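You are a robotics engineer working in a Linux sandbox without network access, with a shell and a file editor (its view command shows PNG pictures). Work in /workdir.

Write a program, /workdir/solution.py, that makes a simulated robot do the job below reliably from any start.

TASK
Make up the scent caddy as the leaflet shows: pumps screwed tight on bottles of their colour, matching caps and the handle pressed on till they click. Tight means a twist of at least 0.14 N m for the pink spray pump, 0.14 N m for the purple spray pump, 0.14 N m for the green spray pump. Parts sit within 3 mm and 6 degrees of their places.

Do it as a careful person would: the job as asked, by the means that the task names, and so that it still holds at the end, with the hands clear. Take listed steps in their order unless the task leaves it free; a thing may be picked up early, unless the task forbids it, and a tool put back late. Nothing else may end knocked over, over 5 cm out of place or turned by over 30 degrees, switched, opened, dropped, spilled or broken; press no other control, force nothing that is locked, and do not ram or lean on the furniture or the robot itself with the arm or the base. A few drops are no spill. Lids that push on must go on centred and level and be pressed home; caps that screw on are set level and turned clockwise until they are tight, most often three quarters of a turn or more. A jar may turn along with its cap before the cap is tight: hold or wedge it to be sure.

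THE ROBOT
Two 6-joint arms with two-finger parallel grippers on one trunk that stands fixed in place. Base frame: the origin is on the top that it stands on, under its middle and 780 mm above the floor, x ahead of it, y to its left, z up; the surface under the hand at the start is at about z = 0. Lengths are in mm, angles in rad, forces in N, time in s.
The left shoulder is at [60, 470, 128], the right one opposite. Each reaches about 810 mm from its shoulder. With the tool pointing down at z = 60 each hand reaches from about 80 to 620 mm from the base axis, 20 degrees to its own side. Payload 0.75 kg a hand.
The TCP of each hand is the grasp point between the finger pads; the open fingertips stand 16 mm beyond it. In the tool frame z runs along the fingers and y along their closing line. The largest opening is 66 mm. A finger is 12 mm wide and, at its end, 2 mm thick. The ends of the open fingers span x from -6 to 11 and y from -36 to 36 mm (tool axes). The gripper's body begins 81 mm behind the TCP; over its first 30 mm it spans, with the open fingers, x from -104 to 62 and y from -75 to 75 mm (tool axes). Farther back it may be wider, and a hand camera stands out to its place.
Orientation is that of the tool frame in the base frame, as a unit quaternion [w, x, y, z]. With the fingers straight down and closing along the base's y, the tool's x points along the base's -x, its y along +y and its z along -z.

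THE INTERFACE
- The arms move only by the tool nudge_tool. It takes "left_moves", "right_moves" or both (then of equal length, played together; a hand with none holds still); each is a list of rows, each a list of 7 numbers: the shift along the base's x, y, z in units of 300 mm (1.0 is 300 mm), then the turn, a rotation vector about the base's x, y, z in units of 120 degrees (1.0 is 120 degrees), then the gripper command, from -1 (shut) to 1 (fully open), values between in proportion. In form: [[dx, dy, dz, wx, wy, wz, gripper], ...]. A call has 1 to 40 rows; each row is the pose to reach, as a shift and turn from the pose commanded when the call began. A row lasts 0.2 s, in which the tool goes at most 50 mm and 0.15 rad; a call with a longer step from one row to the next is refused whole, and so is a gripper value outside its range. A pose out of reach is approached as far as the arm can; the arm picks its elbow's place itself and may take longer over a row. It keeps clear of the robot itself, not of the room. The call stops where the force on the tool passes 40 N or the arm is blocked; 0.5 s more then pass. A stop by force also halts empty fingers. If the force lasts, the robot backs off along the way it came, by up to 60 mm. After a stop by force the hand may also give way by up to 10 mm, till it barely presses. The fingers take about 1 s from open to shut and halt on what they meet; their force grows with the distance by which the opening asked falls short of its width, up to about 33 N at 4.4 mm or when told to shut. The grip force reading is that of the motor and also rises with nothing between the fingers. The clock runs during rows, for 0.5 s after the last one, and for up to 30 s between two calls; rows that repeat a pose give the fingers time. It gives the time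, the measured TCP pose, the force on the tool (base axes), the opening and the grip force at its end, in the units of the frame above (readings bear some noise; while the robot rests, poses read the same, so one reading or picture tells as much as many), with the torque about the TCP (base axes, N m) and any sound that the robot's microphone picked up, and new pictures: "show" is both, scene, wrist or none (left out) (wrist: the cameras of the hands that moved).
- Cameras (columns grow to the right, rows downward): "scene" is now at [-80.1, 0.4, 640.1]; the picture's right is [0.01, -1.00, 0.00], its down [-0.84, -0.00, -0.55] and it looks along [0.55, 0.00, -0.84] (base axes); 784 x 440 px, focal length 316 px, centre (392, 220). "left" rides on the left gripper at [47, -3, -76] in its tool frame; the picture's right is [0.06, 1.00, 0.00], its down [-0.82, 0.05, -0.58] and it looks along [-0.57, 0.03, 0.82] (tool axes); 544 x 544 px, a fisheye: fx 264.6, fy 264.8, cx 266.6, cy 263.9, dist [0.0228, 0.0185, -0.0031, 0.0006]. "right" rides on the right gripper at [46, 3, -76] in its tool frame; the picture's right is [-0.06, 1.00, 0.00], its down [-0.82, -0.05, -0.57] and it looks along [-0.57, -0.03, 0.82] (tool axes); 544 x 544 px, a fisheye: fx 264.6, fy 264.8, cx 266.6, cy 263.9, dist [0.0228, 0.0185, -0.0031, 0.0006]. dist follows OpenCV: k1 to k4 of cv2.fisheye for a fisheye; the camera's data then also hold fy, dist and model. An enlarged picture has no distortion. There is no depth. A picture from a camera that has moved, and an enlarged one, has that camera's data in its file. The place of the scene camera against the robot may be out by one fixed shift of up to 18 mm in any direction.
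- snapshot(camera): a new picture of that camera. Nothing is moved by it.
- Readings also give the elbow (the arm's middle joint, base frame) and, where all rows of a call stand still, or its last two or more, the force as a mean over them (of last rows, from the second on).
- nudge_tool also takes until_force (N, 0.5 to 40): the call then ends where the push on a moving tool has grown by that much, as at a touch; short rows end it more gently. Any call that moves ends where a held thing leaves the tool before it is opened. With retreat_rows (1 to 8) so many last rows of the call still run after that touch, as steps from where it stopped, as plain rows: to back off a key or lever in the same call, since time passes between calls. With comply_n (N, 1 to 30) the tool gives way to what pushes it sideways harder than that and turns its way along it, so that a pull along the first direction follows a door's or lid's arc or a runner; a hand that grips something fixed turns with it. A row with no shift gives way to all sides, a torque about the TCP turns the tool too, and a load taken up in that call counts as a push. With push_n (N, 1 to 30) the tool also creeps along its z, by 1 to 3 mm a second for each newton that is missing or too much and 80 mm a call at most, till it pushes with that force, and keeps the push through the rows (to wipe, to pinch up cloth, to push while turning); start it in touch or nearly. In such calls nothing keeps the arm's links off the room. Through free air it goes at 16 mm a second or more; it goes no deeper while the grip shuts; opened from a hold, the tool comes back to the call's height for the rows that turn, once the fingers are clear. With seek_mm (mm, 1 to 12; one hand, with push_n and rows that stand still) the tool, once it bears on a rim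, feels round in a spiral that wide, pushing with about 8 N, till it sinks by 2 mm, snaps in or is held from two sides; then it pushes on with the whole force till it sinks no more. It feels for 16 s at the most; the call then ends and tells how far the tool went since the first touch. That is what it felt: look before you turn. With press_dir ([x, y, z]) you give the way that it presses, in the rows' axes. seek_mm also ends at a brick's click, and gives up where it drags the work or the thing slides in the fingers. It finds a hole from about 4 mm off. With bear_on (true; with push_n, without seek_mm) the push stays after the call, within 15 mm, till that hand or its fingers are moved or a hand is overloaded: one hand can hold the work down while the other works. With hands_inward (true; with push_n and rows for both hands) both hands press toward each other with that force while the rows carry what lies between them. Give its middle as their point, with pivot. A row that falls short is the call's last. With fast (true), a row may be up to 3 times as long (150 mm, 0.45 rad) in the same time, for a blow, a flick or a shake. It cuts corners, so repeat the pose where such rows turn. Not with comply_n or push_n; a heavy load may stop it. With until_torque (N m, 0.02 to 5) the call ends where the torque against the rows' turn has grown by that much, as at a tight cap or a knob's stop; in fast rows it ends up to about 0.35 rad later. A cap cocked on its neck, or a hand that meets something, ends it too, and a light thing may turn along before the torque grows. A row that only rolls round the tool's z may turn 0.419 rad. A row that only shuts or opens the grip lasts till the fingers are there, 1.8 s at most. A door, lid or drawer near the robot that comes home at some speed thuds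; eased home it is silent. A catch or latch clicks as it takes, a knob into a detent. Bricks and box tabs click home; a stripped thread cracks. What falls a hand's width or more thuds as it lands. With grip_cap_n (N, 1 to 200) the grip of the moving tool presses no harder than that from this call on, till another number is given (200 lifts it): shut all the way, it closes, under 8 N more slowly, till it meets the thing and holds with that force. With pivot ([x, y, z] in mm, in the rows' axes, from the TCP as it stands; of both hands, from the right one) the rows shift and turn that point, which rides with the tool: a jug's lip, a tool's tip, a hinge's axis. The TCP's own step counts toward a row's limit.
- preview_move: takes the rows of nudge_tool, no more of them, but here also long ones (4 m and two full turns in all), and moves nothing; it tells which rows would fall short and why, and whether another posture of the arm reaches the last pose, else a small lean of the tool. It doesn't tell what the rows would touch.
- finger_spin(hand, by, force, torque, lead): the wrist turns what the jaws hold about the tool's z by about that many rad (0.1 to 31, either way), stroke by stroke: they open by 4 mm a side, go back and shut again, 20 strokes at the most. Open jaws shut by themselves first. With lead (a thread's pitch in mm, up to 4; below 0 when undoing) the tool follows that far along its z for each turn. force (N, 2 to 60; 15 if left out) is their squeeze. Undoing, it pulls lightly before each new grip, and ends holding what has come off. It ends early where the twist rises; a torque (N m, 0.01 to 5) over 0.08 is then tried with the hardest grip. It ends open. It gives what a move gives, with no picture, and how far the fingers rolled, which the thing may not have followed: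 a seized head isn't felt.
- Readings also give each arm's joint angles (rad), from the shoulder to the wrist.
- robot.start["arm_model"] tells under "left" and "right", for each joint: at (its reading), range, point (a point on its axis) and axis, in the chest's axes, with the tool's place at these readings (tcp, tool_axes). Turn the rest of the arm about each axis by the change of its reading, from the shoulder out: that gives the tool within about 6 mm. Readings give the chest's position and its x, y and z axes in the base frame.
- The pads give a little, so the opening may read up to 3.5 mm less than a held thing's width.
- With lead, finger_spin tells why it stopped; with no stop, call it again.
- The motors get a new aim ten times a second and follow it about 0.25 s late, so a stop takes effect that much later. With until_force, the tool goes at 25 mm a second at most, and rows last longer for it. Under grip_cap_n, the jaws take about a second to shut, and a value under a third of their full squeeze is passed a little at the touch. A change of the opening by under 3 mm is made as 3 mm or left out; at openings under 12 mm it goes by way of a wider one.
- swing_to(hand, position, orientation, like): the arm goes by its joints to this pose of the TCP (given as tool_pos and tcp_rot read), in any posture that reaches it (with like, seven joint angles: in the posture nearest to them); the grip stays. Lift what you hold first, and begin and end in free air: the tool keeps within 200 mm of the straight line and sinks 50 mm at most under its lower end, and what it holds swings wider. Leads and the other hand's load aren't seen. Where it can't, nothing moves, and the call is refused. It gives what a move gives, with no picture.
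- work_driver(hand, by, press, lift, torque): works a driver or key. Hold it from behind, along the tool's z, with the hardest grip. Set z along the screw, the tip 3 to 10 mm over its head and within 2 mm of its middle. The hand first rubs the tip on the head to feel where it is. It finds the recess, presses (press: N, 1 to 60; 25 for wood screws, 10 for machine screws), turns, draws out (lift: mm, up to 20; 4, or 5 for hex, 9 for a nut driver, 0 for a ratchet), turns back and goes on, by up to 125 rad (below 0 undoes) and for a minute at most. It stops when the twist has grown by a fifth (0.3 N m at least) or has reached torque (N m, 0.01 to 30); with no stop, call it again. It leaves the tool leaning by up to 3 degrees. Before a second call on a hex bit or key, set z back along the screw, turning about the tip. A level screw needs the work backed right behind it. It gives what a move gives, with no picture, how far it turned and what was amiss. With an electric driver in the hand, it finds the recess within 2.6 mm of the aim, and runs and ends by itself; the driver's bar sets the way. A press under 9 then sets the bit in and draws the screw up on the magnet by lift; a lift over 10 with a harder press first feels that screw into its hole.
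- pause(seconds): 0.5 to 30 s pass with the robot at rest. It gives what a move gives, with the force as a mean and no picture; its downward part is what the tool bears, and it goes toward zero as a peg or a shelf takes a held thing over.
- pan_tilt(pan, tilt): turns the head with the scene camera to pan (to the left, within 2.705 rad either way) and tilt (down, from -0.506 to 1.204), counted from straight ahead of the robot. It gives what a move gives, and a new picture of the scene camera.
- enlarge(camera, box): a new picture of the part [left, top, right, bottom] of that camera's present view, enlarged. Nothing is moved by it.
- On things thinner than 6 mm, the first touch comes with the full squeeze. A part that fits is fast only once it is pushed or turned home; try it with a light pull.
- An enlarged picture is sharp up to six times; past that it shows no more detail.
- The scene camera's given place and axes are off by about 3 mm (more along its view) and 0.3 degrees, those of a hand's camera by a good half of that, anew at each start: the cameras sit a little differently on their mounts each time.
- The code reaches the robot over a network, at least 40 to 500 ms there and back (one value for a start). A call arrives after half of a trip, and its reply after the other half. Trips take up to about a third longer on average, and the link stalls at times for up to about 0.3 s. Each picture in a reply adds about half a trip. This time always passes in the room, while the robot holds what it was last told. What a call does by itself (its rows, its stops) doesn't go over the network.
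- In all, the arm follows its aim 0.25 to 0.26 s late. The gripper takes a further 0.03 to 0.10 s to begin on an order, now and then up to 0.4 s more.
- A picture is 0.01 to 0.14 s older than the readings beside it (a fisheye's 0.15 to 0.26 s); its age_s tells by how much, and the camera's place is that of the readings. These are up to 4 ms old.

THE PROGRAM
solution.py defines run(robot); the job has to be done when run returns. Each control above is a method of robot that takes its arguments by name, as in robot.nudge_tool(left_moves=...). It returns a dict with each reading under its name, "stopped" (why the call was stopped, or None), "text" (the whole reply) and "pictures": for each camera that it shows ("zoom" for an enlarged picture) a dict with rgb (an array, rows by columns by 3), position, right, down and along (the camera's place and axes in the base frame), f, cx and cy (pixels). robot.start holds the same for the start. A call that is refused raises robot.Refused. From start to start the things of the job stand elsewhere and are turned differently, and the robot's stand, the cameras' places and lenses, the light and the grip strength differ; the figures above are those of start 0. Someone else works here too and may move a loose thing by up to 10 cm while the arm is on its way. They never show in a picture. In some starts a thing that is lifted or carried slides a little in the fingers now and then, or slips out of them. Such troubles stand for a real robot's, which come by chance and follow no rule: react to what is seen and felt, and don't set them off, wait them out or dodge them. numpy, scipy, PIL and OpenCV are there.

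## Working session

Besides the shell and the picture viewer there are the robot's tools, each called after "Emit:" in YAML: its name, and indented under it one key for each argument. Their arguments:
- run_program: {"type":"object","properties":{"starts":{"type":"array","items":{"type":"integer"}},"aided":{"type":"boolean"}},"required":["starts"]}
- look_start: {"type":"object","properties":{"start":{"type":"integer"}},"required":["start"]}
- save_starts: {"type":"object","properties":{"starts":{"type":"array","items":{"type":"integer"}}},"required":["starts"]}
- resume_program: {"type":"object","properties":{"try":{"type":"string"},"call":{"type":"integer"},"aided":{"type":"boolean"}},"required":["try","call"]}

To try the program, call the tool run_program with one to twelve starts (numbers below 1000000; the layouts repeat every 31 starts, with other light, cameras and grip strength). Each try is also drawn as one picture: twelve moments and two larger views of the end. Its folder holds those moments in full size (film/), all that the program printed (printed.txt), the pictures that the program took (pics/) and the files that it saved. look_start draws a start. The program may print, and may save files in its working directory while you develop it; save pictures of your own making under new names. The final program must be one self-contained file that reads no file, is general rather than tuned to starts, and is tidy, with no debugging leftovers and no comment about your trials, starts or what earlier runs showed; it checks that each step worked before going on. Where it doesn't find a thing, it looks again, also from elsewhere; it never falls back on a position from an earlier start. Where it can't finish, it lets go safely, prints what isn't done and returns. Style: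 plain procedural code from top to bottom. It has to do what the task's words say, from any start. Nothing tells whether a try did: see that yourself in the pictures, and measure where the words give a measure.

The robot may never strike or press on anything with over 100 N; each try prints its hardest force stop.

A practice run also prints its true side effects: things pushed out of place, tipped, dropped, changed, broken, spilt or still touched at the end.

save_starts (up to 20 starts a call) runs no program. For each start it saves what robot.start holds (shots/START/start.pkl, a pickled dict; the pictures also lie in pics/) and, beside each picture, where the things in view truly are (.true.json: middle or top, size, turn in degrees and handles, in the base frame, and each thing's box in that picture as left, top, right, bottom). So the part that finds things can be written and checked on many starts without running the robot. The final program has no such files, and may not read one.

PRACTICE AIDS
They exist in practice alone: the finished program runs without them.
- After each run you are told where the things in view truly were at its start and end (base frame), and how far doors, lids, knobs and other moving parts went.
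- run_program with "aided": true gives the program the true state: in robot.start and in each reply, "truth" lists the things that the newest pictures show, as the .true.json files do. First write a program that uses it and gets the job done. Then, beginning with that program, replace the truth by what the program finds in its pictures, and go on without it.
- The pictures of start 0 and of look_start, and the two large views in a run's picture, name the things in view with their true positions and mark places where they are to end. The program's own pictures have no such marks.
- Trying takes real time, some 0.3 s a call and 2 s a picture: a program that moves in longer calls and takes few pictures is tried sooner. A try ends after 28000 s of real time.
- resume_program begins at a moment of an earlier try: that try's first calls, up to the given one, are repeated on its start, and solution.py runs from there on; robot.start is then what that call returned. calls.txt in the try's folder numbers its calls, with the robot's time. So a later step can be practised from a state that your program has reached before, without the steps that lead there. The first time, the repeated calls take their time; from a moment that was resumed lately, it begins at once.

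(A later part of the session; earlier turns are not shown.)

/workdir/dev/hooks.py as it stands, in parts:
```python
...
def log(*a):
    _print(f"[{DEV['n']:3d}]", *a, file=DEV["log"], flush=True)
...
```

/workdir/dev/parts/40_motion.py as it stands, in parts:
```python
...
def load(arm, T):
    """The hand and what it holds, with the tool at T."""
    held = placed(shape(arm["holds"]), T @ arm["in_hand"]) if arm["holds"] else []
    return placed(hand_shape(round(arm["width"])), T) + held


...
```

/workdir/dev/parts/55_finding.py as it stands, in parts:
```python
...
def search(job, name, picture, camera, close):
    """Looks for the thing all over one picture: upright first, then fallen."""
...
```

Emit:
run_program:
  starts: [5013,5027,5041,1011,5008,2304]
  aided: true

```text
start 5013: the program ran to its end; ended at 1464 s after 865 calls; force stops 0; side effects: none; picture: runs/039_start5013/film.png
truly, at the start (base frame, mm): pink scent bottle middle [305.0, 225.0, 57.0], turned -90.0 degrees; purple scent bottle middle [305.0, 150.0, 57.0], turned -90.0 degrees; green scent bottle middle [305.0, 300.0, 57.0], turned -90.0 degrees; pink spray pump middle [385.0, -327.0, 71.0], turned -90.0 degrees; purple spray pump middle [385.0, -265.0, 71.0], turned -90.0 degrees; green spray pump middle [385.0, -203.0, 71.0], turned -90.0 degrees; pink dust cap middle [344.0, -412.0, 12.0], turned -1.0 degrees; purple dust cap middle [290.0, -265.0, 22.0], turned -90.0 degrees; green dust cap middle [290.0, -203.0, 22.0], turned -90.0 degrees; grey carrying handle middle [420.0, 225.0, 84.0], turned -90.0 degrees; white bottle holder middle [335.0, -20.0, 31.0], turned -90.0 degrees; scent sprayer board middle [345.0, -20.0, 43.0], turned -90.0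 degrees; leaflet middle [630.0, 150.0, 133.0], turned -90.0 degrees; bunch of keys middle [207.0, -444.0, 4.0], turned -90.0 degrees; left brass key middle [200.0, -468.0, 2.0], turned to -60.0 degrees (shut -60.0, open 60.0); right brass key middle [231.0, -481.0, 2.0], turned to -60.0 degrees (shut -60.0, open 60.0)
truly, at the end (base frame, mm): pink scent bottle middle [335.0, 42.0, 61.0], turned -90.0 degrees; purple scent bottle middle [335.0, -21.0, 61.0], turned -91.0 degrees; green scent bottle middle [336.0, -83.0, 61.0], turned -91.0 degrees; pink spray pump middle [335.0, 42.0, 80.0], turned -3.0 degrees; purple spray pump middle [335.0, -21.0, 80.0], turned -101.0 degrees; green spray pump middle [336.0, -83.0, 80.0], turned -104.0 degrees; pink dust cap middle [335.0, 42.0, 125.0], turned 171.0 degrees; purple dust cap middle [335.0, -21.0, 125.0], turned -3.0 degrees; green dust cap middle [336.0, -83.0, 125.0], turned -95.0 degrees; grey carrying handle middle [336.0, -21.0, 114.0], turned -90.0 degrees; bunch of keys middle [207.0, -444.0, 4.0], turned -90.0 degrees; left brass key middle [200.0, -468.0, 2.0], turned to -60.0 degrees (shut -60.0, open 60.0); right brass key middle [231.0, -481.0, 2.0], turned to -60.0 degrees (shut -60.0, open 60.0); folded blue jersey middle [405.0, -648.0, 93.0], turned -91.0 degrees; folded brown cloth middle [427.0, -675.0, 119.0], its own corners [[293.0, -564.0, 117.0], [295.0, -570.0, 119.0], [299.0, -571.0, 121.0], [306.0, -567.0, 122.0]], 27% lying open; folded teal batik headscarf middle [429.0, -684.0, 126.0], its own corners [[308.0, -580.0, 125.0], [309.0, -586.0, 126.0], [314.0, -586.0, 128.0], [320.0, -583.0, 129.0]], 27% lying open
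truly, parts that move: left brass key turns from -60 (shut) to 60 (open) degrees: -60 at the start, -60 to -60 on the way, -60 at the end; right brass key turns from -60 (shut) to 60 (open) degrees: -60 at the start, -60 to -60 on the way, -60 at the end; heat dial turns from 0 (shut) to 270 (open) degrees: 0 at the start, 0 to 0 on the way, 0 at the end; spray trigger turns from 0 (shut) to 20 (open) degrees: -0 at the start, -0 to -0 on the way, -0 at the end

start 5027: the program ran to its end; ended at 623 s after 382 calls; force stops 0; side effects: none; picture: runs/039_start5027/film.png
truly, at the start (base frame, mm): pink scent bottle middle [305.0, 225.0, 57.0], turned -90.0 degrees; purple scent bottle middle [305.0, 150.0, 57.0], turned -90.0 degrees; green scent bottle middle [305.0, 300.0, 57.0], turned -90.0 degrees; pink spray pump middle [385.0, -327.0, 71.0], turned -90.0 degrees; purple spray pump middle [385.0, -265.0, 71.0], turned -90.0 degrees; green spray pump middle [385.0, -203.0, 71.0], turned -90.0 degrees; pink dust cap middle [315.0, -408.0, 12.0], turned 3.0 degrees; purple dust cap middle [290.0, -265.0, 22.0], turned -90.0 degrees; green dust cap middle [290.0, -203.0, 22.0], turned -90.0 degrees; grey carrying handle middle [420.0, 225.0, 84.0], turned -90.0 degrees; white bottle holder middle [335.0, -20.0, 31.0], turned -90.0 degrees; scent sprayer board middle [345.0, -20.0, 43.0], turned -90.0 degrees; leaflet middle [630.0, 150.0, 133.0], turned -90.0 degrees; spray head middle [624.0, -415.0, 111.0], turned 152.0 degrees; bunch of keys middle [208.0, -444.0, 4.0], turned -90.0 degrees; right brass key middle [231.0, -481.0, 2.0], turned to -60.0 degrees (shut -60.0, open 60.0)
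truly, at the end (base frame, mm): pink scent bottle middle [335.0, 43.0, 61.0], turned -91.0 degrees; purple scent bottle middle [380.0, -262.0, 133.0], turned -170.0 degrees; green scent bottle middle [336.0, -82.0, 61.0], turned -90.0 degrees; pink spray pump middle [335.0, 43.0, 80.0], turned 0.0 degrees; purple spray pump middle [380.0, -262.0, 161.0], turned 176.0 degrees; green spray pump middle [385.0, -203.0, 71.0], turned -90.0 degrees; pink dust cap middle [315.0, -408.0, 12.0], turned 3.0 degrees; purple dust cap middle [290.0, -265.0, 22.0], turned -90.0 degrees; green dust cap middle [290.0, -203.0, 22.0], turned -90.0 degrees; grey carrying handle middle [420.0, 225.0, 84.0], turned -90.0 degrees; bunch of keys middle [208.0, -444.0, 4.0], turned -90.0 degrees; left brass key middle [200.0, -468.0, 2.0], turned to -60.0 degrees (shut -60.0, open 60.0); right brass key middle [231.0, -481.0, 2.0], turned to -60.0 degrees (shut -60.0, open 60.0); folded blue jersey middle [405.0, -648.0, 93.0], turned -91.0 degrees; folded brown cloth middle [427.0, -675.0, 119.0], its own corners [[293.0, -564.0, 117.0], [295.0, -570.0, 119.0], [299.0, -571.0, 121.0], [306.0, -567.0, 122.0]], 27% lying open; folded teal batik headscarf middle [429.0, -684.0, 126.0], its own corners [[309.0, -580.0, 125.0], [310.0, -586.0, 126.0], [314.0, -586.0, 128.0], [320.0, -583.0, 129.0]], 27% lying open
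truly, parts that move: right brass key turns from -60 (shut) to 60 (open) degrees: -60 at the start, -60 to -60 on the way, -60 at the end; left brass key turns from -60 (shut) to 60 (open) degrees: -60 at the start, -60 to -60 on the way, -60 at the end; heat dial turns from 0 (shut) to 270 (open) degrees: 0 at the start, 0 to 0 on the way, 0 at the end; spray trigger turns from 0 (shut) to 20 (open) degrees: -0 at the start, -0 to -0 on the way, -0 at the end

start 5041: the program ran to its end; ended at 1658 s after 873 calls; force stops 0; side effects: none; picture: runs/039_start5041/film.png
truly, at the start (base frame, mm): pink scent bottle middle [305.0, 225.0, 57.0], turned -90.0 degrees; purple scent bottle middle [305.0, 150.0, 57.0], turned -90.0 degrees; green scent bottle middle [305.0, 300.0, 57.0], turned -90.0 degrees; pink spray pump middle [385.0, -327.0, 71.0], turned -90.0 degrees; purple spray pump middle [385.0, -265.0, 71.0], turned -90.0 degrees; green spray pump middle [385.0, -203.0, 71.0], turned -90.0 degrees; pink dust cap middle [220.0, -415.0, 12.0], turned -177.0 degrees; purple dust cap middle [292.0, -418.0, 13.0], turned -48.0 degrees; green dust cap middle [290.0, -203.0, 22.0], turned -90.0 degrees; grey carrying handle middle [420.0, 225.0, 84.0], turned -90.0 degrees; white bottle holder middle [335.0, -20.0, 31.0], turned -90.0 degrees; scent sprayer board middle [345.0, -20.0, 43.0], turned -90.0 degrees; bunch of keys middle [207.0, -444.0, 4.0], turned -90.0 degrees; leaflet middle [630.0, 150.0, 133.0], turned -90.0 degrees; left brass key middle [200.0, -468.0, 2.0], turned to -60.0 degrees (shut -60.0, open 60.0); right brass key middle [231.0, -481.0, 2.0], turned to -60.0 degrees (shut -60.0, open 60.0)
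truly, at the end (base frame, mm): pink scent bottle middle [335.0, 42.0, 61.0], turned -90.0 degrees; purple scent bottle middle [336.0, -20.0, 61.0], turned -90.0 degrees; green scent bottle middle [335.0, -83.0, 61.0], turned -90.0 degrees; pink spray pump middle [335.0, 42.0, 80.0], turned -103.0 degrees; purple spray pump middle [336.0, -20.0, 80.0], turned -104.0 degrees; green spray pump middle [335.0, -83.0, 80.0], turned -97.0 degrees; pink dust cap middle [335.0, 42.0, 125.0], turned -10.0 degrees; purple dust cap middle [336.0, -20.0, 125.0], turned 126.0 degrees; green dust cap middle [335.0, -83.0, 125.0], turned -65.0 degrees; grey carrying handle middle [335.0, -21.0, 114.0], turned -90.0 degrees; bunch of keys middle [209.0, -444.0, 4.0], turned -89.0 degrees; right brass key middle [243.0, -470.0, 2.0], turned to 0.2 degrees (shut -60.0, open 60.0); left brass key middle [203.0, -469.0, 2.0], turned to -59.9 degrees (shut -60.0, open 60.0); folded blue jersey middle [405.0, -648.0, 93.0], turned -91.0 degrees; folded brown cloth middle [427.0, -675.0, 119.0], its own corners [[293.0, -564.0, 117.0], [295.0, -570.0, 119.0], [299.0, -571.0, 121.0], [306.0, -567.0, 122.0]], 27% lying open; folded teal batik headscarf middle [429.0, -684.0, 126.0], its own corners [[308.0, -580.0, 125.0], [309.0, -586.0, 126.0], [314.0, -586.0, 128.0], [320.0, -583.0, 129.0]], 27% lying open
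truly, parts that move: left brass key turns from -60 (shut) to 60 (open) degrees: -60 at the start, -60 to -59.9 on the way, -59.9 at the end; right brass key turns from -60 (shut) to 60 (open) degrees: -60 at the start, -60 to 1.7 on the way, 0.2 at the end; heat dial turns from 0 (shut) to 270 (open) degrees: 0 at the start, 0 to 0 on the way, 0 at the end; spray trigger turns from 0 (shut) to 20 (open) degrees: -0 at the start, -0 to -0 on the way, -0 at the end

start 1011: the program ran to its end; ended at 1203 s after 854 calls; force stops 0; side effects: none; picture: runs/039_start1011/film.png
truly, at the start (base frame, mm): pink scent bottle middle [305.0, 225.0, 57.0], turned -90.0 degrees; purple scent bottle middle [305.0, 150.0, 57.0], turned -90.0 degrees; green scent bottle middle [305.0, 300.0, 57.0], turned -90.0 degrees; pink spray pump middle [385.0, -327.0, 71.0], turned -90.0 degrees; purple spray pump middle [385.0, -265.0, 71.0], turned -90.0 degrees; green spray pump middle [385.0, -203.0, 71.0], turned -90.0 degrees; pink dust cap middle [220.0, -415.0, 12.0], turned -177.0 degrees; purple dust cap middle [292.0, -418.0, 13.0], turned -48.0 degrees; green dust cap middle [290.0, -203.0, 22.0], turned -90.0 degrees; grey carrying handle middle [420.0, 225.0, 84.0], turned -90.0 degrees; white bottle holder middle [335.0, -20.0, 31.0], turned -90.0 degrees; scent sprayer board middle [345.0, -20.0, 43.0], turned -90.0 degrees; spray head middle [624.0, -415.0, 111.0], turned 152.0 degrees; bunch of keys middle [207.0, -444.0, 4.0], turned -90.0 degrees; leaflet middle [630.0, 150.0, 133.0], turned -90.0 degrees; heat dial middle [674.0, -214.0, 101.0], turned to 0.0 degrees (shut 0.0, open 270.0)
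truly, at the end (base frame, mm): pink scent bottle middle [335.0, 41.0, 61.0], turned -90.0 degrees; purple scent bottle middle [335.0, -21.0, 61.0], turned -90.0 degrees; green scent bottle middle [335.0, -82.0, 61.0], turned -90.0 degrees; pink spray pump middle [335.0, 41.0, 80.0], turned -97.0 degrees; purple spray pump middle [335.0, -21.0, 80.0], turned -100.0 degrees; green spray pump middle [335.0, -82.0, 80.0], turned -120.0 degrees; pink dust cap middle [335.0, 41.0, 125.0], turned -5.0 degrees; purple dust cap middle [335.0, -21.0, 125.0], turned 111.0 degrees; green dust cap middle [335.0, -82.0, 125.0], turned -95.0 degrees; grey carrying handle middle [335.0, -21.0, 114.0], turned -90.0 degrees; bunch of keys middle [210.0, -444.0, 4.0], turned -90.0 degrees; right brass key middle [243.0, -470.0, 2.0], turned to 0.1 degrees (shut -60.0, open 60.0); left brass key middle [202.0, -468.0, 2.0], turned to -59.9 degrees (shut -60.0, open 60.0); folded blue jersey middle [405.0, -648.0, 93.0], turned -91.0 degrees; folded brown cloth middle [427.0, -675.0, 119.0], its own corners [[293.0, -564.0, 117.0], [295.0, -570.0, 119.0], [299.0, -571.0, 121.0], [306.0, -567.0, 122.0]], 27% lying open; folded teal batik headscarf middle [429.0, -684.0, 126.0], its own corners [[308.0, -580.0, 125.0], [309.0, -586.0, 126.0], [314.0, -586.0, 128.0], [320.0, -583.0, 129.0]], 27% lying open
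truly, parts that move: heat dial turns from 0 (shut) to 270 (open) degrees: 0 at the start, 0 to 0 on the way, 0 at the end; right brass key turns from -60 (shut) to 60 (open) degrees: -60 at the start, -60 to 0.1 on the way, 0.1 at the end; left brass key turns from -60 (shut) to 60 (open) degrees: -60 at the start, -60 to -59.9 on the way, -59.9 at the end; spray trigger turns from 0 (shut) to 20 (open) degrees: -0 at the start, -0 to -0 on the way, -0 at the end

start 5008: the program ran to its end; ended at 1363 s after 892 calls; force stops 0; side effects: none; picture: runs/039_start5008/film.png
truly, at the start (base frame, mm): pink scent bottle middle [305.0, 225.0, 57.0], turned -90.0 degrees; purple scent bottle middle [305.0, 150.0, 57.0], turned -90.0 degrees; green scent bottle middle [305.0, 300.0, 57.0], turned -90.0 degrees; pink spray pump middle [385.0, -327.0, 71.0], turned -90.0 degrees; purple spray pump middle [385.0, -265.0, 71.0], turned -90.0 degrees; green spray pump middle [385.0, -203.0, 71.0], turned -90.0 degrees; pink dust cap middle [236.0, -412.0, 12.0], turned 3.0 degrees; purple dust cap middle [358.0, -438.0, 13.0], turned 153.0 degrees; green dust cap middle [290.0, -203.0, 22.0], turned -90.0 degrees; grey carrying handle middle [420.0, 225.0, 84.0], turned -90.0 degrees; white bottle holder middle [335.0, -20.0, 31.0], turned -90.0 degrees; scent sprayer board middle [345.0, -20.0, 43.0], turned -90.0 degrees; leaflet middle [630.0, 150.0, 133.0], turned -90.0 degrees; spray head middle [624.0, -415.0, 111.0], turned 152.0 degrees; bunch of keys middle [207.0, -444.0, 4.0], turned -90.0 degrees; right brass key middle [231.0, -481.0, 2.0], turned to -60.0 degrees (shut -60.0, open 60.0)
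truly, at the end (base frame, mm): pink scent bottle middle [334.0, 42.0, 61.0], turned -90.0 degrees; purple scent bottle middle [334.0, -21.0, 61.0], turned -90.0 degrees; green scent bottle middle [335.0, -83.0, 61.0], turned -90.0 degrees; pink spray pump middle [334.0, 42.0, 80.0], turned -101.0 degrees; purple spray pump middle [334.0, -21.0, 80.0], turned -100.0 degrees; green spray pump middle [335.0, -83.0, 80.0], turned -117.0 degrees; pink dust cap middle [334.0, 42.0, 125.0], turned -137.0 degrees; purple dust cap middle [334.0, -21.0, 125.0], turned -114.0 degrees; green dust cap middle [335.0, -83.0, 125.0], turned -82.0 degrees; grey carrying handle middle [335.0, -21.0, 114.0], turned -90.0 degrees; bunch of keys middle [207.0, -444.0, 4.0], turned -90.0 degrees; left brass key middle [200.0, -468.0, 2.0], turned to -60.0 degrees (shut -60.0, open 60.0); right brass key middle [231.0, -481.0, 2.0], turned to -60.0 degrees (shut -60.0, open 60.0); folded blue jersey middle [405.0, -648.0, 93.0], turned -91.0 degrees; folded brown cloth middle [427.0, -675.0, 119.0], its own corners [[293.0, -564.0, 117.0], [295.0, -570.0, 119.0], [299.0, -571.0, 121.0], [306.0, -567.0, 122.0]], 27% lying open; folded teal batik headscarf middle [429.0, -684.0, 126.0], its own corners [[308.0, -580.0, 125.0], [309.0, -586.0, 126.0], [314.0, -586.0, 128.0], [320.0, -583.0, 129.0]], 27% lying open
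truly, parts that move: right brass key turns from -60 (shut) to 60 (open) degrees: -60 at the start, -60 to -60 on the way, -60 at the end; left brass key turns from -60 (shut) to 60 (open) degrees: -60 at the start, -60 to -60 on the way, -60 at the end; heat dial turns from 0 (shut) to 270 (open) degrees: 0 at the start, 0 to 0 on the way, 0 at the end; spray trigger turns from 0 (shut) to 20 (open) degrees: -0 at the start, -0 to -0 on the way, -0 at the end

start 2304: the program ran to its end; ended at 1237 s after 854 calls; force stops 0; side effects: none; picture: runs/039_start2304/film.png
truly, at the start (base frame, mm): pink scent bottle middle [305.0, 225.0, 57.0], turned -90.0 degrees; purple scent bottle middle [305.0, 150.0, 57.0], turned -90.0 degrees; green scent bottle middle [305.0, 300.0, 57.0], turned -90.0 degrees; pink spray pump middle [385.0, -327.0, 71.0], turned -90.0 degrees; purple spray pump middle [385.0, -265.0, 71.0], turned -90.0 degrees; green spray pump middle [385.0, -203.0, 71.0], turned -90.0 degrees; pink dust cap middle [290.0, -327.0, 22.0], turned -90.0 degrees; purple dust cap middle [290.0, -265.0, 22.0], turned -90.0 degrees; green dust cap middle [290.0, -203.0, 22.0], turned -90.0 degrees; grey carrying handle middle [420.0, 225.0, 84.0], turned -90.0 degrees; white bottle holder middle [335.0, -20.0, 31.0], turned -90.0 degrees; scent sprayer board middle [345.0, -20.0, 43.0], turned -90.0 degrees; spray head middle [624.0, -415.0, 111.0], turned 152.0 degrees; leaflet middle [630.0, 150.0, 133.0], turned -90.0 degrees; heat dial middle [674.0, -214.0, 101.0], turned to 0.0 degrees (shut 0.0, open 270.0); bunch of keys middle [207.0, -444.0, 4.0], turned -90.0 degrees
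truly, at the end (base frame, mm): pink scent bottle middle [335.0, 41.0, 61.0], turned -90.0 degrees; purple scent bottle middle [335.0, -21.0, 61.0], turned -90.0 degrees; green scent bottle middle [335.0, -83.0, 61.0], turned -90.0 degrees; pink spray pump middle [335.0, 41.0, 80.0], turned 3.0 degrees; purple spray pump middle [335.0, -21.0, 80.0], turned -97.0 degrees; green spray pump middle [335.0, -83.0, 80.0], turned -100.0 degrees; pink dust cap middle [335.0, 41.0, 125.0], turned 24.0 degrees; purple dust cap middle [335.0, -21.0, 125.0], turned 12.0 degrees; green dust cap middle [335.0, -83.0, 125.0], turned -96.0 degrees; grey carrying handle middle [335.0, -21.0, 114.0], turned -90.0 degrees; bunch of keys middle [207.0, -444.0, 4.0], turned -90.0 degrees; left brass key middle [200.0, -468.0, 2.0], turned to -60.0 degrees (shut -60.0, open 60.0); right brass key middle [231.0, -481.0, 2.0], turned to -60.0 degrees (shut -60.0, open 60.0); folded blue jersey middle [405.0, -648.0, 93.0], turned -91.0 degrees; folded brown cloth middle [427.0, -675.0, 119.0], its own corners [[293.0, -564.0, 117.0], [295.0, -570.0, 119.0], [299.0, -571.0, 121.0], [306.0, -567.0, 122.0]], 27% lying open; folded teal batik headscarf middle [429.0, -684.0, 126.0], its own corners [[308.0, -580.0, 125.0], [309.0, -586.0, 126.0], [314.0, -586.0, 128.0], [320.0, -583.0, 129.0]], 27% lying open
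truly, parts that move: heat dial turns from 0 (shut) to 270 (open) degrees: 0 at the start, 0 to 0 on the way, 0 at the end; left brass key turns from -60 (shut) to 60 (open) degrees: -60 at the start, -60 to -60 on the way, -60 at the end; right brass key turns from -60 (shut) to 60 (open) degrees: -60 at the start, -60 to -60 on the way, -60 at the end; spray trigger turns from 0 (shut) to 20 (open) degrees: -0 at the start, -0 to -0 on the way, -0 at the end
```

```bash
cd /workdir; dev/sm 039 | cut -c1-220; grep -h "SLANTING" runs/039_*/log.txt; grep -h "colour " runs/039_*/log.txt | sed 's/\[ *[0-9]*\] *colour//' | sort | awk '{k=$1" "$2; c[k]++; if (c[k]<=1 || /False/ || /purple pump/) print}' | cut -c1-110
```

```text
== 039_start1011
[854] PRINT The caddy is made up.
takes 11 puts 11 retries 0 twist [0.27, 0.24, 0.32] snapF [20, 12, 19, 20] other [] final 0.6 calls [854]
== 039_start2304
[854] PRINT The caddy is made up.
takes 10 puts 10 retries 5 twist [0.26, 0.26, 0.24] snapF [22, 17, 19, 27] other [] final 0.92 calls [854]
== 039_start5008
[892] PRINT The caddy is made up.
takes 11 puts 11 retries 5 twist [0.27, 0.25, 0.36] snapF [14, 17, 16, 15] other [] final 0.8 calls [892]
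== 039_start5013
[865] PRINT The caddy is made up.
takes 11 puts 11 retries 3 twist [0.33, 0.24, 0.4] snapF [14, 13, 13, 10] other [] final 0.71 calls [865]
== 039_start5027
[333] UNSEEN ['purple pump']
[341] UNSEEN ['purple pump']
[343] < put right purple bottle False t=560 cpu=14
[343] > set_aside right
[346] UNSEEN ['purple pump']
[351] UNSEEN ['purple pump']
[356] UNSEEN ['purple pump']
[358] < put right board False t=584 cpu=3
[358] < put right board False t=584 cpu=0
[358] PRINT Stopped: the purple pump could not be put down
[360] > set_aside right
[363] UNSEEN ['purple pump']
[368] UNSEEN ['purple pump']
[373] UNSEEN ['purple pump']
[375] < put right board False t=610 cpu=3
[375] < put right board False t=610 cpu=0
[380] UNSEEN ['purple pump']
[382] PRINT Not done: purple bottle, purple pump, green pump, pink cap, purple cap, green cap, handle
takes 5 puts 9 retries 3 twist [0.26] snapF [] other [] final 0.26 calls [382]
== 039_start5041
[873] PRINT The caddy is made up.
takes 11 puts 11 retries 4 twist [0.24, 0.23, 0.27] snapF [17, 13, 11, 20] other [] final 0.8 calls [873]
 green bottle True {'green': 1.0, 'purple': 0.0, 'pink': 0.0}
 green cap True {'green': 1.0, 'purple': 0.0, 'pink': 0.0}
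 green pump True {'green': 0.69, 'purple': 0.0, 'pink': 0.0}
 handle True {'grey': 1.0, 'green': 0.0, 'purple': 0.0, 'pink': 0.0}
 pink bottle True {'pink': 0.76, 'green': 0.0, 'purple': 0.0}
 pink cap True {'pink': 0.75, 'green': 0.0, 'purple': 0.0}
 pink pump True {'pink': 0.82, 'green': 0.0, 'purple': 0.0}
 purple bottle True {'purple': 0.75, 'green': 0.0, 'pink': 0.24}
 purple cap True {'purple': 1.0, 'green': 0.0, 'pink': 0.0}
 purple pump True {'purple': 0.65, 'green': 0.0, 'pink': 0.03}
 purple pump True {'purple': 0.67, 'green': 0.0, 'pink': 0.02}
 purple pump True {'purple': 0.67, 'green': 0.0, 'pink': 0.02}
 purple pump True {'purple': 0.67, 'green': 0.0, 'pink': 0.03}
 purple pump True {'purple': 0.68, 'green': 0.0, 'pink': 0.01}
 purple pump True {'purple': 0.68, 'green': 0.0, 'pink': 0.01}
```

```bash
cd /workdir && grep -n "> put right purple bottle" runs/039_start5027/log.txt; awk '/> put right purple bottle/{f=1} f' runs/039_start5027/log.txt | grep -v "TRUTH" | sed 's/  */ /g; s/nudge_tool right//; s/ right:\[[^]]*\]//; s/ head:\[[^]]*\]//' | cut -c1-150 | head -120
```

```text
411:[293] > put right purple bottle
[293] > put right purple bottle
[294] t=494  [-52.9 248.9 48. -2.6 3.2 -11.2] -> [335.2 -17.9 243.1] F [-1.3 -3.2 -1.1] w 25.4 
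[296] fit 0 slip:[ 0.1 -0. -0.4 -0.7 0.1 0.4] board=0.87/966 purple pump=0.78/248
[297] t=497  [-4.8 -0.2 -7.4 1.1 -1.5 -0.3] -> [332.8 -13.8 227.2] F [ 6.7 10.1 2.5] w 25.4 
[299] fit 0 slip:[-0. -0. 0.3 0. 0.2 0.1] board=0.87/959 purple pump=0.78/237
[299] miss rise 100 beside 2.6 above 98.2 Fz 2.5
[300] t=500  [ 0.6 -3.4 -17.2 0.4 0. 0.4] -> [329.3 -15.5 210.9] F [ 5.6 10.2 2.6] w 25.4 
[302] fit 0 slip:[-0. -0. 0.3 0.2 0. 0. ] board=0.86/949 purple pump=0.85/229
[302] miss rise 81 beside 2.2 above 81.6 Fz 2.6
[303] t=503  [ 4.6 -1.7 -22.3 -0.3 -0.2 -0.3] -> [331. -16.9 190. ] F [4.3 9.5 1.9] w 25.4 
[305] fit 0 slip:[-0. -0. 0.3 -0.1 0.2 0.1] board=0.86/929 purple pump=0.86/202
[305] miss rise 60 beside 0.2 above 60.2 Fz 1.9
[306] t=506  [ -2.9 4. -35.9 -1.4 0.7 -0.1] -> [333. -17.1 167. ] F [2.2 0.3 2.1] w 25.4 
[308] fit 0 slip:[-0. -0. 0. -0.1 0.1 0.2] board=0.86/919 purple pump=0.82/147
[308] miss rise 36 beside 1.7 above 37.6 Fz 2.1
[309] t=510  [ -1.3 0.6 -33.6 -1. 0.6 -0.2] -> [332.2 -17.8 131.5] F [1.7 0.4 3.2] w 25.4 
[311] fit 0 slip:[ 0.3 -0.1 0.5 0.7 2.4 -0.4] board=0.85/950 purple pump=0.87/75
[311] miss rise 15 beside 3.0 above 1.5 Fz 3.2
[312] t=513  [ 3.1 -0.4 45.4 4.8 -1.5 -0.2] -> [329. -16.5 160.2] F [-1.5 -0.3 -4.1] w 25.4 
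[313] t=515  [ 2.8 0. -14.2 0.8 -1. 0.2] -> [331.5 -12.9 155.8] F [3.6 8.1 4. ] w 25.4 
[315] fit 0 slip:[ 0.2 -0. -0.5 -0.6 2.7 0.4] board=0.83/919 purple pump=0.68/118
[315] miss rise 15 beside 3.0 above 25.3 Fz 4.0
[316] t=518  [-1.6 -3.2 9.5 0.6 -1.2 -0.1] -> [331.5 -17.3 158.3] F [ 6.1 8.4 -0.4] w 25.4 
[317] t=520  [ -1.6 2.8 -17.2 0.5 0.3 -0.2] -> [331.9 -15. 155.9] F [3.5 5.9 6.6] w 25.4 
[319] fit 0 slip:[-0.4 0.2 -0.2 0.1 2.4 0.1] board=0.81/918 purple pump=0.71/121
[319] miss rise 15 beside 1.3 above 26.4 Fz 6.6
[320] t=523  [ 1.8 -2.6 -26.9 0.4 -0.2 0.1] -> [334.7 -10.7 155.6] F [ 0. 2.9 20.5] w 25.4 
[322] fit 0 slip:[-1.7 -0.2 0.5 0.4 2.5 -0.4] board=0.82/908 purple pump=0.65/138
[322] miss rise 4 beside 8.6 above 26.8 Fz 20.5
[322] miss rise 0 beside 8.6 above 26.8 Fz 20.5
[323] t=527  [ 6.3 9.9 22.5 2.6 -1.7 0. ] -> [335.8 -8.6 156.5] F [-5.7 -6.1 7.1] w 25.4 
[324] t=530  [ -0.1 -2. 103.1 0.9 -0.6 0.4] -> [337. -8.9 243.3] F [-4.2 -6.7 -5.4] w 25.4 
[325] t=533  [ -9.7 -7.7 7.3 1.3 2.5 -29.2] -> [332.9 -18. 250.2] F [ 1.9 1.7 -2. ] w 25.4 
[327] fit 0 slip:[ 0.7 -0. -2.5 -0.2 -1.5 0.4] board=0.81/926 purple pump=0.40/259
[327] fit 1 slip:[ 5.4 3.8 -0.6 -2.8 17.1 5. ] board=0.87/922 purple pump=0.18/345
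[328] t=537  [ 1.2 4.6 -39.8 -3. 2.3 0.1] -> [332. -14.8 223. ] F [-1.1 -2.1 1.3] w 25.4 
[330] fit 0 slip:[-0.2 0.5 0.8 -0.5 0.7 0.6] board=0.82/925 purple pump=0.41/262
[330] fit 1 slip:[ 4.7 4.4 2.6 -2.2 18.6 4. ] board=0.89/924 purple pump=0.21/335
[330] miss rise 100 beside 4.1 above 95.3 Fz 1.3
[331] t=541  [-1. -4.4 -6.7 0.9 -1.9 0.2] -> [333.3 -17.3 203.5] F [6.1 9.4 1.5] w 25.4 
[333] fit 0 slip:[ 0.1 -0.1 -0.1 -0.3 -0.1 0.2] board=0.82/927 purple pump=0.40/249
[333] fit 1 slip:[ 8. 1. -1.5 -3.1 12.7 4.8] board=0.89/928 purple pump=0.22/335
[333] UNSEEN ['purple pump']
[333] miss rise 0 beside 1.1 above 75.6 Fz 1.5
[334] t=546  [ 1.6 2.3 -0.7 -0.1 0.3 0. ] -> [333.3 -17.2 204.5] F [-1.7 -4.5 -3.9] w 25.4 
[335] t=548  [ 1.1 1.3 36.3 -0.9 0.6 0.4] -> [332.6 -15.7 245.6] F [-4.2 -9.7 -4.3] w 25.4 
[336] t=550  [-2.5 -4.2 5.8 1.2 -1.2 -0. ] -> [334.3 -16. 243.9] F [ 5.6 10.5 2.9] w 25.4 
[338] fit 0 slip:[ 0.6 -0.2 -1.5 0. -1.1 0.1] board=0.80/939 purple pump=0.40/264
[338] fit 1 slip:[ 6.3 3.5 0.2 -2.4 16.6 3.7] board=0.87/937 purple pump=0.18/345
[339] t=554  [ 0.4 -2. -16.9 -0.1 1.1 -0.4] -> [331.9 -17.4 227.4] F [ 5.1 10.2 2.4] w 25.4 
[341] fit 0 slip:[-0.1 -0.1 0.1 -0.4 -0.4 0.4] board=0.81/922 purple pump=0.38/256
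[341] fit 1 slip:[ 2.8 3.7 1.4 -1.9 19. 3.8] board=0.88/921 purple pump=0.19/334
[341] UNSEEN ['purple pump']
[341] miss rise 0 beside 1.5 above 100.4 Fz 2.4
[342] t=558  [ 1.6 3.3 -1.6 -0.2 -0.2 0.6] -> [331.7 -17.2 227.3] F [-1.3 0.2 -1.6] w 25.4 
[343] t=560  [ 0.3 2.1 14.5 -0.7 0.5 0.5] -> [330.6 -14.4 248.3] F [-5.1 -8.1 -5. ] w 25.4 
[343] < put right purple bottle False t=560 cpu=14
[343] > set_aside right
[343] > put right board
[344] t=564  [ 52.5 -250.8 -29.7 -0.9 2.2 -49.3] -> [ 384.7 -265.1 224.9] F [3.5 3.8 2.6] w 25.4 
[346] fit 0 slip:[ 0.5 0.1 0.6 -0.3 -3.8 0.5] board=0.76/763 purple pump=0.35/254
[346] fit 1 slip:[ 8.7 2.2 -8.8 -2. 8.5 4.2] board=0.77/752 purple pump=0.24/331
[346] UNSEEN ['purple pump']
[347] t=568  [-0.3 0.9 0.1 0.1 0.1 0.5] -> [ 384.4 -265.5 224.9] F [-1.4 -0.1 -1.9] w 25.4 
[348] t=569  [ 0.8 1.3 8.2 0.4 -0.3 0.3] -> [ 384.3 -264.3 229.5] F [-3.1 -2. -3.7] w 25.4 
[349] t=571  [-2.1 0.6 -4.9 -0.1 -0.2 -0.2] -> [ 385.8 -265. 228.7] F [4.5 1.9 2.5] w 25.4 
[351] fit 0 slip:[-0.4 0.2 2. -0.7 -0.9 0.6] board=0.74/759 purple pump=0.36/255
[351] fit 1 slip:[-1.4 -0. 3.8 -1.5 3.8 1.1] board=0.75/760 purple pump=0.38/271
[351] UNSEEN ['purple pump']
[352] t=575  [1.1 0.8 0.5 0.1 0.1 0.2] -> [ 385.6 -264.9 228.7] F [ 0.4 -0.4 0.4] w 25.4 
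[353] t=576  [-0.2 0.1 0.2 0. 0. 0. ] -> [ 385.6 -264.9 228.7] F [ 1.1 0.1 -0.4] w 25.4 
[354] t=578  [-2.7 -1.3 -1.8 -0. 0.5 -0.4] -> [ 384.2 -264.1 227.9] F [3.4 2.8 2.2] w 25.4 
[356] fit 0 slip:[-0.2 0.2 1.7 -0.6 -1.8 0.5] board=0.75/761 purple pump=0.36/253
[356] fit 1 slip:[-1.4 0. 3.8 -1.4 3.7 1.2] board=0.76/761 purple pump=0.40/278
[356] UNSEEN ['purple pump']
[357] t=582  [1.2 0.9 0.6 0.1 0. 0.2] -> [ 384.1 -264. 227.8] F [-0.1 0.4 -0.9] w 25.4 
[358] t=584  [-0.2 0.1 0.2 0. 0. 0. ] -> [ 383.8 -265. 227.4] F [ 0.2 -1. -1.4] w 25.4 
[358] < put right board False t=584 cpu=3
[358] > put right board
[358] < put right board False t=584 cpu=0
[358] < set_aside right t=584 cpu=3
[358] PRINT Stopped: the purple pump could not be put down
[359] t=586 nudge_tool left [ 0.1 0.2 0.2 -0. -0. -0.1] -> [228.3 403.5 321.2] F [ 0. -1.8 1.6] w 41.6 
[360] t=589  [-0. -0.1 -0. 0. 0.1 -0. ] -> [ 383.8 -265. 227.4] F [-1.9 -1.8 -1.2] w 25.4 
[360] > set_aside right
[360] > put right board
[361] t=590  [ 0.7 -0.3 -0.3 0.1 -0.5 0.1] -> [ 384.9 -263.2 227.5] F [ 1.6 1.9 -0.3] w 25.4 
[363] fit 0 slip:[ 0.3 0.2 0.9 -0.3 -3.4 0.4] board=0.74/760 purple pump=0.36/256
[363] fit 1 slip:[-0.9 0. 3.4 -1.5 5.5 1.7] board=0.75/755 purple pump=0.36/288
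[363] UNSEEN ['purple pump']
[364] t=594  [0.5 1.4 0.2 0.2 0.2 0.1] -> [ 384.9 -263.1 227.6] F [-0.4 0. 0.6] w 25.4 
[365] t=596  [-0.2 0.1 0.2 0. 0. 0. ] -> [ 384.9 -263.1 227.6] F [ 2.5 1.1 -0.2] w 25.4 
[366] t=598  [-1.4 -3.3 -0.9 -0.6 0.1 -0.4] -> [ 383.5 -265. 225. ] F [1.8 2.5 0.4] w 25.4 
[368] fit 0 slip:[ 0.2 0.1 1.2 -0.7 -2.5 0.5] board=0.76/772 purple pump=0.36/261
[368] fit 1 slip:[ 3.1 0.1 -1.3 -3.2 13.3 5.2] board=0.78/766 purple pump=0.25/323
[368] UNSEEN ['purple pump']
[369] t=602  [ 0.2 1.6 -1.8 0.2 0.3 0.3] -> [ 383.4 -265.2 225. ] F [ 2.5 0.2 -0.4] w 25.4 
[370] t=603  [ 1.1 1.8 6.9 0.4 -0.4 0.5] -> [ 384.3 -264.5 230.4] F [-2.8 -4. -4.4] w 25.4 
[371] t=605  [ 0.1 -1.8 -5. -0.2 -0.3 -0.5] -> [ 385.3 -263.5 226.9] F [3.4 3.3 3. ] w 25.4 
[373] fit 0 slip:[ 0.3 0.2 0.9 -0.3 -3.3 0.5] board=0.74/760 purple pump=0.36/252
[373] fit 1 slip:[ 8.9 2.4 -9.5 -1.7 5. 3.2] board=0.76/750 purple pump=0.21/307
[373] UNSEEN ['purple pump']
[374] t=609  [ 0.7 0.9 -0.6 0.1 0.2 0.1] -> [ 385.5 -263.4 226.9] F [-0.2 -1.2 -0.8] w 25.4 
[375] t=610  [ 0.5 0.9 3. 0.2 -0.2 0.1] -> [ 385.1 -263.7 227. ] F [-1.3 -1.3 -2.6] w 25.4 
[375] < put right board False t=610 cpu=3
[375] > put right board
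[375] < put right board False t=610 cpu=0
[375] < set_aside right t=610 cpu=3
[376] t=613  [ 0.1 0.4 -0.1 0. -0. 0. ] -> [ 385.1 -263.7 227. ] F [-1.5 -2.2 -2.6] w 25.4 
[377] t=615  [0. 0. 0. 0. 0. 0.] -> [ 384.7 -263.2 227.7] F [-2.9 -3.2 -2. ] w 44.3 
[378] t=618  [ 2.1 1.2 54. -0.6 1. 0.6] -> [ 386.1 -259.5 282. ] F [-5.5 -4.9 -4.8] w 44.3 
[380] fit 0 purple pump:[ 0.5 0.2 1.8 0.1 1.5 -0. ] board=0.73/355 purple pump=0.09/299
[380] fit 1 purple pump:[ 3. 1.6 17.8 1.9 1.6 0.7] board=0.72/360 purple pump=0.14/318
[380] UNSEEN ['purple pump']
[381] t=622  [-158.3 -139.1 30.5 4.2 24. 15.6] -> [ 230.5 -400.6 319. ] F [2.9 3.4 3.1] w 44.3 
[382] fit final green bottle:[ 0.2 0.5 -0. 0.1 0. -0.3] purple bottle:[ 0.5 1.1 0.3 -0.7 0.7 -0.9] pink bottle:[-0.1 0.6 -0.2 -0.1 -0. 1. ] pink pump:
[382] FINAL {'green bottle': (0.96, 150), 'purple bottle': (0.26, 160), 'pink bottle': (0.91, 129), 'pink pump': (0.98, 50)}
[382] PRINT Not done: purple bottle, purple pump, green pump, pink cap, purple cap, green cap, handle
```

```bash
cd /workdir && for s in 5041 1011; do awk '/PLAN pink cap/{f=1} f' runs/039_start$s/log.txt | grep -v "TRUTH\|fit " | sed 's/  */ /g; s/nudge_tool right//' | cut -c1-150 | head -15 | tail -9; done; python3 - <<'EOF'
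import json
for t in json.load(open('/workdir/shots/19/pics/000_scene.true.json'))['things']:
    if 'key' in t['name'] or 'pink dust' in t['name']: print(t)
EOF
cat > /tmp/q.py <<'EOF'
import pickle,numpy as np
np.set_printoptions(suppress=True,precision=0,linewidth=200)
C=[];L=[]
for fn,A in(('calls',C),('lags',L)):
    with open(f'/workdir/runs/039_start5027/{fn}.pkl','rb') as f:
        while True:
            try: A.append(pickle.load(f))
            except EOFError: break
N=[i+1 for i,c in enumerate(C) if c[0]=='nudge_tool']
last=None
for n,l in zip(N,L):
    if 294<=n<=320: print(n,'lag',(l[2]-l[3])*1e3,'dq',(l[3]-last)*1e3, len(C[n-1][1]['right_moves']))
    last=l[3]
EOF
python3 /tmp/q.py; cat dev/zerr | head -30
```

```text
[580] miss rise 40 beside 1.2 above 39.6 Fz 3.3
[581] t=1124  [ -0.2 -0.6 -20. -0.1 0.2 3.2] -> [ 216.7 -414.2 40.9] F [ 0.1 -0.4 2.4] w 34.6 
[582] miss rise 20 beside 0.7 above 19.1 Fz 2.4
[583] t=1126  [ -0.6 -2. -20. -0.4 0.1 -0.3] -> [ 217.4 -415.5 20.4] F [ 0.2 -0.2 5.5] w 34.6 
[584] miss rise 0 beside 1.0 above -1.1 Fz 5.5
[585] t=1130  [ 0. 0. 0. -0. 0. 0.] {'grip_cap_n': 15} -> [ 216.8 -415.5 19.7] F [-1.3 2.3 8.8] w 22.8 
[586] t=1132  [ 0. 0. 0. -0. 0. 0.] {'grip_cap_n': 15} -> [ 217.1 -415.5 19.7] F [-1. 1.4 8.1] w 22.8 
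[587] t=1134  [ 4.3 1.8 44.6 0.3 -0.8 -0. ] -> [ 215.5 -416.4 59.4] F [ 0. -0.5 -3.1] w 22.8 
[588] < take pink cap True t=1134 cpu=1
[574] miss rise 40 beside 1.9 above 37.0 Fz 2.0
[575] t=832  [ -0.1 -2.1 -17.7 -0.2 0.3 1.1] -> [ 225.1 -420.9 41.8] F [0.1 0.8 2.7] w 34.2 
[576] miss rise 20 beside 0.8 above 20.0 Fz 2.7
[577] t=834  [ 0.3 0.9 -20.4 -0.3 -0.1 2.4] -> [ 225.2 -421.2 22. ] F [ 0.6 -0.3 3.1] w 34.2 
[578] miss rise 0 beside 1.1 above -0.1 Fz 3.1
[579] t=836  [ 0. 0. 0. -0. 0. 0.] {'grip_cap_n': 15} -> [ 224.5 -420.7 21.3] F [ 2.7 -0.1 3.3] w 23.0 
[580] t=838  [ 0. 0. 0. -0. 0. 0.] {'grip_cap_n': 15} -> [ 224.5 -420.7 21.3] F [2.9 0.1 2.6] w 23.0 
[581] t=840  [ 4.4 1.4 45.7 0.3 -1. -0.1] -> [ 225. -420.4 60.4] F [-0.1 0.5 -3.7] w 23.0 
[582] < take pink cap True t=840 cpu=1
{'name': 'pink dust cap', 'centre': [220.0, -415.0, 12.0], 'size': [25.0, 25.0, 26.0], 'yaw': -177.0, 'tilt': 90, 'foot_top_z': [-5.0, 29.0], 'box': [567, 254, 587, 268]}
{'name': 'bunch of keys', 'centre': [207.0, -444.0, 4.0], 'size': [53.0, 62.0, 7.0], 'yaw': -90.0, 'tilt': 0, 'foot_top_z': [0.0, 7.0], 'box': [583, 254, 600, 282]}
294 lag [  8. -21.  -1.  -3. -10.  18.] dq [ 590.  479. -845. -276.  278.  883.] 15
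297 lag [  6. -50.  16.   2. -16.  11.] dq [ 16. -16.  86. -22. -82.  21.] 5
300 lag [ -2. -48.  15.   2. -14.   1.] dq [  0. -26.  96.  10. -79.  -7.] 5
303 lag [ -5. -42.  10.  -2.  -5.   2.] dq [ -4.  -5.  78.   0. -79.  -7.] 6
306 lag [  6. -22.  16.  -1.  -8.  10.] dq [  0.  10.  62.  -7. -68.   4.] 6
309 lag [  7. -23.  10.  -1.  -2.  14.] dq [  2.  28.  71.  -2. -78.   1.] 6
312 lag [ -5. -48.   4.   4. -11.  -1.] dq [ -2. -44. -19.  23.  19.  -1.] 7
313 lag [ -8. -38.  14.   2. -10.  -7.] dq [  0. -12.  47.   0. -78.  -4.] 5
316 lag [ -4. -48.   9.   1.  -7.   0.] dq [  0. -19.  21. -14. -11.   0.] 5
317 lag [ -1. -23.  15.   4.  -3.   8.] dq [  0. -14.  38.   5. -63.  -3.] 5
320 lag [-4.  5. 46.  2. -7.  1.] dq [ -5. -16.  46.  14. -92. -12.] 6
#!/usr/bin/env python3
import re,glob,sys,collections,numpy as np
np.set_printoptions(suppress=True,precision=2)
D=collections.defaultdict(list); R=[]
for d in sorted(sum((glob.glob(f'/workdir/runs/{r}_*') for r in sys.argv[1:]),[])):
    cur=None;seq=[]
    for l in open(d+'/log.txt'):
        m=re.search(r'> (take|put|screw_tight|press_home) (.*)',l)
        if m: cur=m[1]+' '+m[2].split()[-1]; seq=[]
        m=re.search(r'miss rise (\S+) beside (\S+) above (\S+) Fz (\S+)',l)
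        if m and cur: seq.append([float(x) for x in m.groups()])
        if re.search(r'< (take|put|screw_tight|press_home) ',l) and cur:
            if len(seq)>=3 and len({s[0] for s in seq[:3]})==3: D[cur,seq[0][0]].append([s[2]-s[0] for s in seq[:3]]+[s[1] for s in seq[:3]])
            R+=[(b[1],b[2]-b[0]) for a,b in zip(seq,seq[1:]) if a[0]==b[0] and a!=b]
            cur=None
for k,v in D.items():
    v=np.array(v)
    if len(v)>5: print(k,len(v),'z mean',v[:,:3].mean(0),'sd',v[:,:3].std(0),'corr',np.corrcoef(v.T)[[0,1],[1,2]],'beside',v[:,3:].mean(0))
R=np.array(R); print('retries',len(R),'beside',R[:,0].mean().round(2),'z',R[:,1].mean().round(2),R[:,1].std().round(2))
```

```bash
cd /workdir && cat > dev/stg <<'EOF'
#!/usr/bin/env python3
# usage: stg RUN... : percentiles of the errors at each stage of the puts
import glob,re,sys,numpy as np
from collections import defaultdict
D=defaultdict(list)
for d in sum((glob.glob(f'/workdir/runs/{r}_*') for r in sys.argv[1:]),[]):
    cur=None
    for l in open(d+'/log.txt'):
        if 'PLAN' in l: kind=[k for k in('bottle','pump','cap','handle') if k in l][0]
        if '> put' in l: cur=kind; prev=None
        if '< put' in l: cur=None
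        m=re.search(r'miss rise (-?\d+) beside ([\d.]+) above ([-\d.]+)',l)
        if m and cur and m[1]!='0':
            if m[1]!=prev: D[cur,int(m[1])].append((float(m[2]),float(m[3])-int(m[1])))
            prev=m[1]
for k in sorted(D):
    a=np.array(D[k])
    if len(a)>20: print(k,len(a),'beside',np.percentile(a[:,0],[50,90,100]).round(1),'z',np.percentile(a[:,1],[0,3,10,50,90,100]).round(1))
EOF
chmod +x dev/stg; dev/stg 031 038 039; dev/pic 039_start1011 576 578 582
```

```text
('bottle', -2) 90 beside [0.8 1.2 1.4] z [1.4 1.6 1.7 1.8 2.1 2.4]
('bottle', 17) 90 beside [0.9 1.3 2.6] z [-9.3 -8.7 -7.8 -6.  -3.   3.1]
('bottle', 36) 90 beside [1.4 2.8 4.6] z [-9.4 -7.8 -7.5 -4.9  0.1  4.4]
('bottle', 52) 90 beside [1.6 2.9 4.5] z [-9.4 -8.5 -7.7 -5.2 -0.2  3.5]
('cap', -1) 89 beside [1.1 2.3 4.3] z [0.8 1.1 1.6 2.7 3.7 5.8]
('cap', 5) 74 beside [0.9 1.7 3.5] z [-4.8 -3.6 -3.1 -1.9  0.4  3.6]
('cap', 13) 74 beside [1.3 2.3 5.2] z [-7.7 -6.4 -5.5 -3.   1.2  3.9]
('cap', 29) 74 beside [1.  2.2 3.2] z [-9.7 -8.5 -7.2 -0.3  1.8  3. ]
('cap', 45) 74 beside [1.8 2.9 5. ] z [-8.1 -6.3 -4.5  0.3  5.1  9.3]
('handle', -1) 24 beside [1.  1.3 1.6] z [1.2 1.3 1.4 1.8 2.5 3.1]
('handle', 7) 24 beside [1.1 1.9 2.8] z [-6.3 -6.2 -5.9 -1.8  3.   3.7]
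('handle', 22) 24 beside [1.6 2.1 2.7] z [-1.5 -1.3 -1.2  0.8  3.4  7. ]
('handle', 38) 24 beside [1.4 2.9 3.7] z [-1.8 -0.8  0.   0.9  2.   3.7]
('pump', -2) 96 beside [2.  3.6 5.6] z [1.3 1.7 1.8 2.4 7.3 9.8]
('pump', 4) 89 beside [1.3 2.7 8.6] z [-4.7 -4.4 -3.8 -1.2  1.5 22.8]
('pump', 15) 89 beside [1.3 2.5 3.3] z [-13.5  -9.2  -7.1  -3.7  -1.3   2.4]
('pump', 36) 89 beside [1. 2. 4.] z [-9.9 -8.6 -7.8 -4.4 -0.3  3.3]
('pump', 60) 89 beside [1.2 2.4 3.3] z [-7.3 -5.9 -4.8 -0.1  2.4  3.9]
('pump', 81) 89 beside [1.1 2.1 4. ] z [-5.9 -3.8 -2.3 -0.2  1.5  4. ]
('pump', 100) 90 beside [1.5 3.4 4.8] z [-11.   -7.1  -5.1  -1.5   1.3   5.2]
['/workdir/runs/039_start1011/pics/626_right.png', '/workdir/runs/039_start1011/pics/628_right.png', '/workdir/runs/039_start1011/pics/632_right.png']
```

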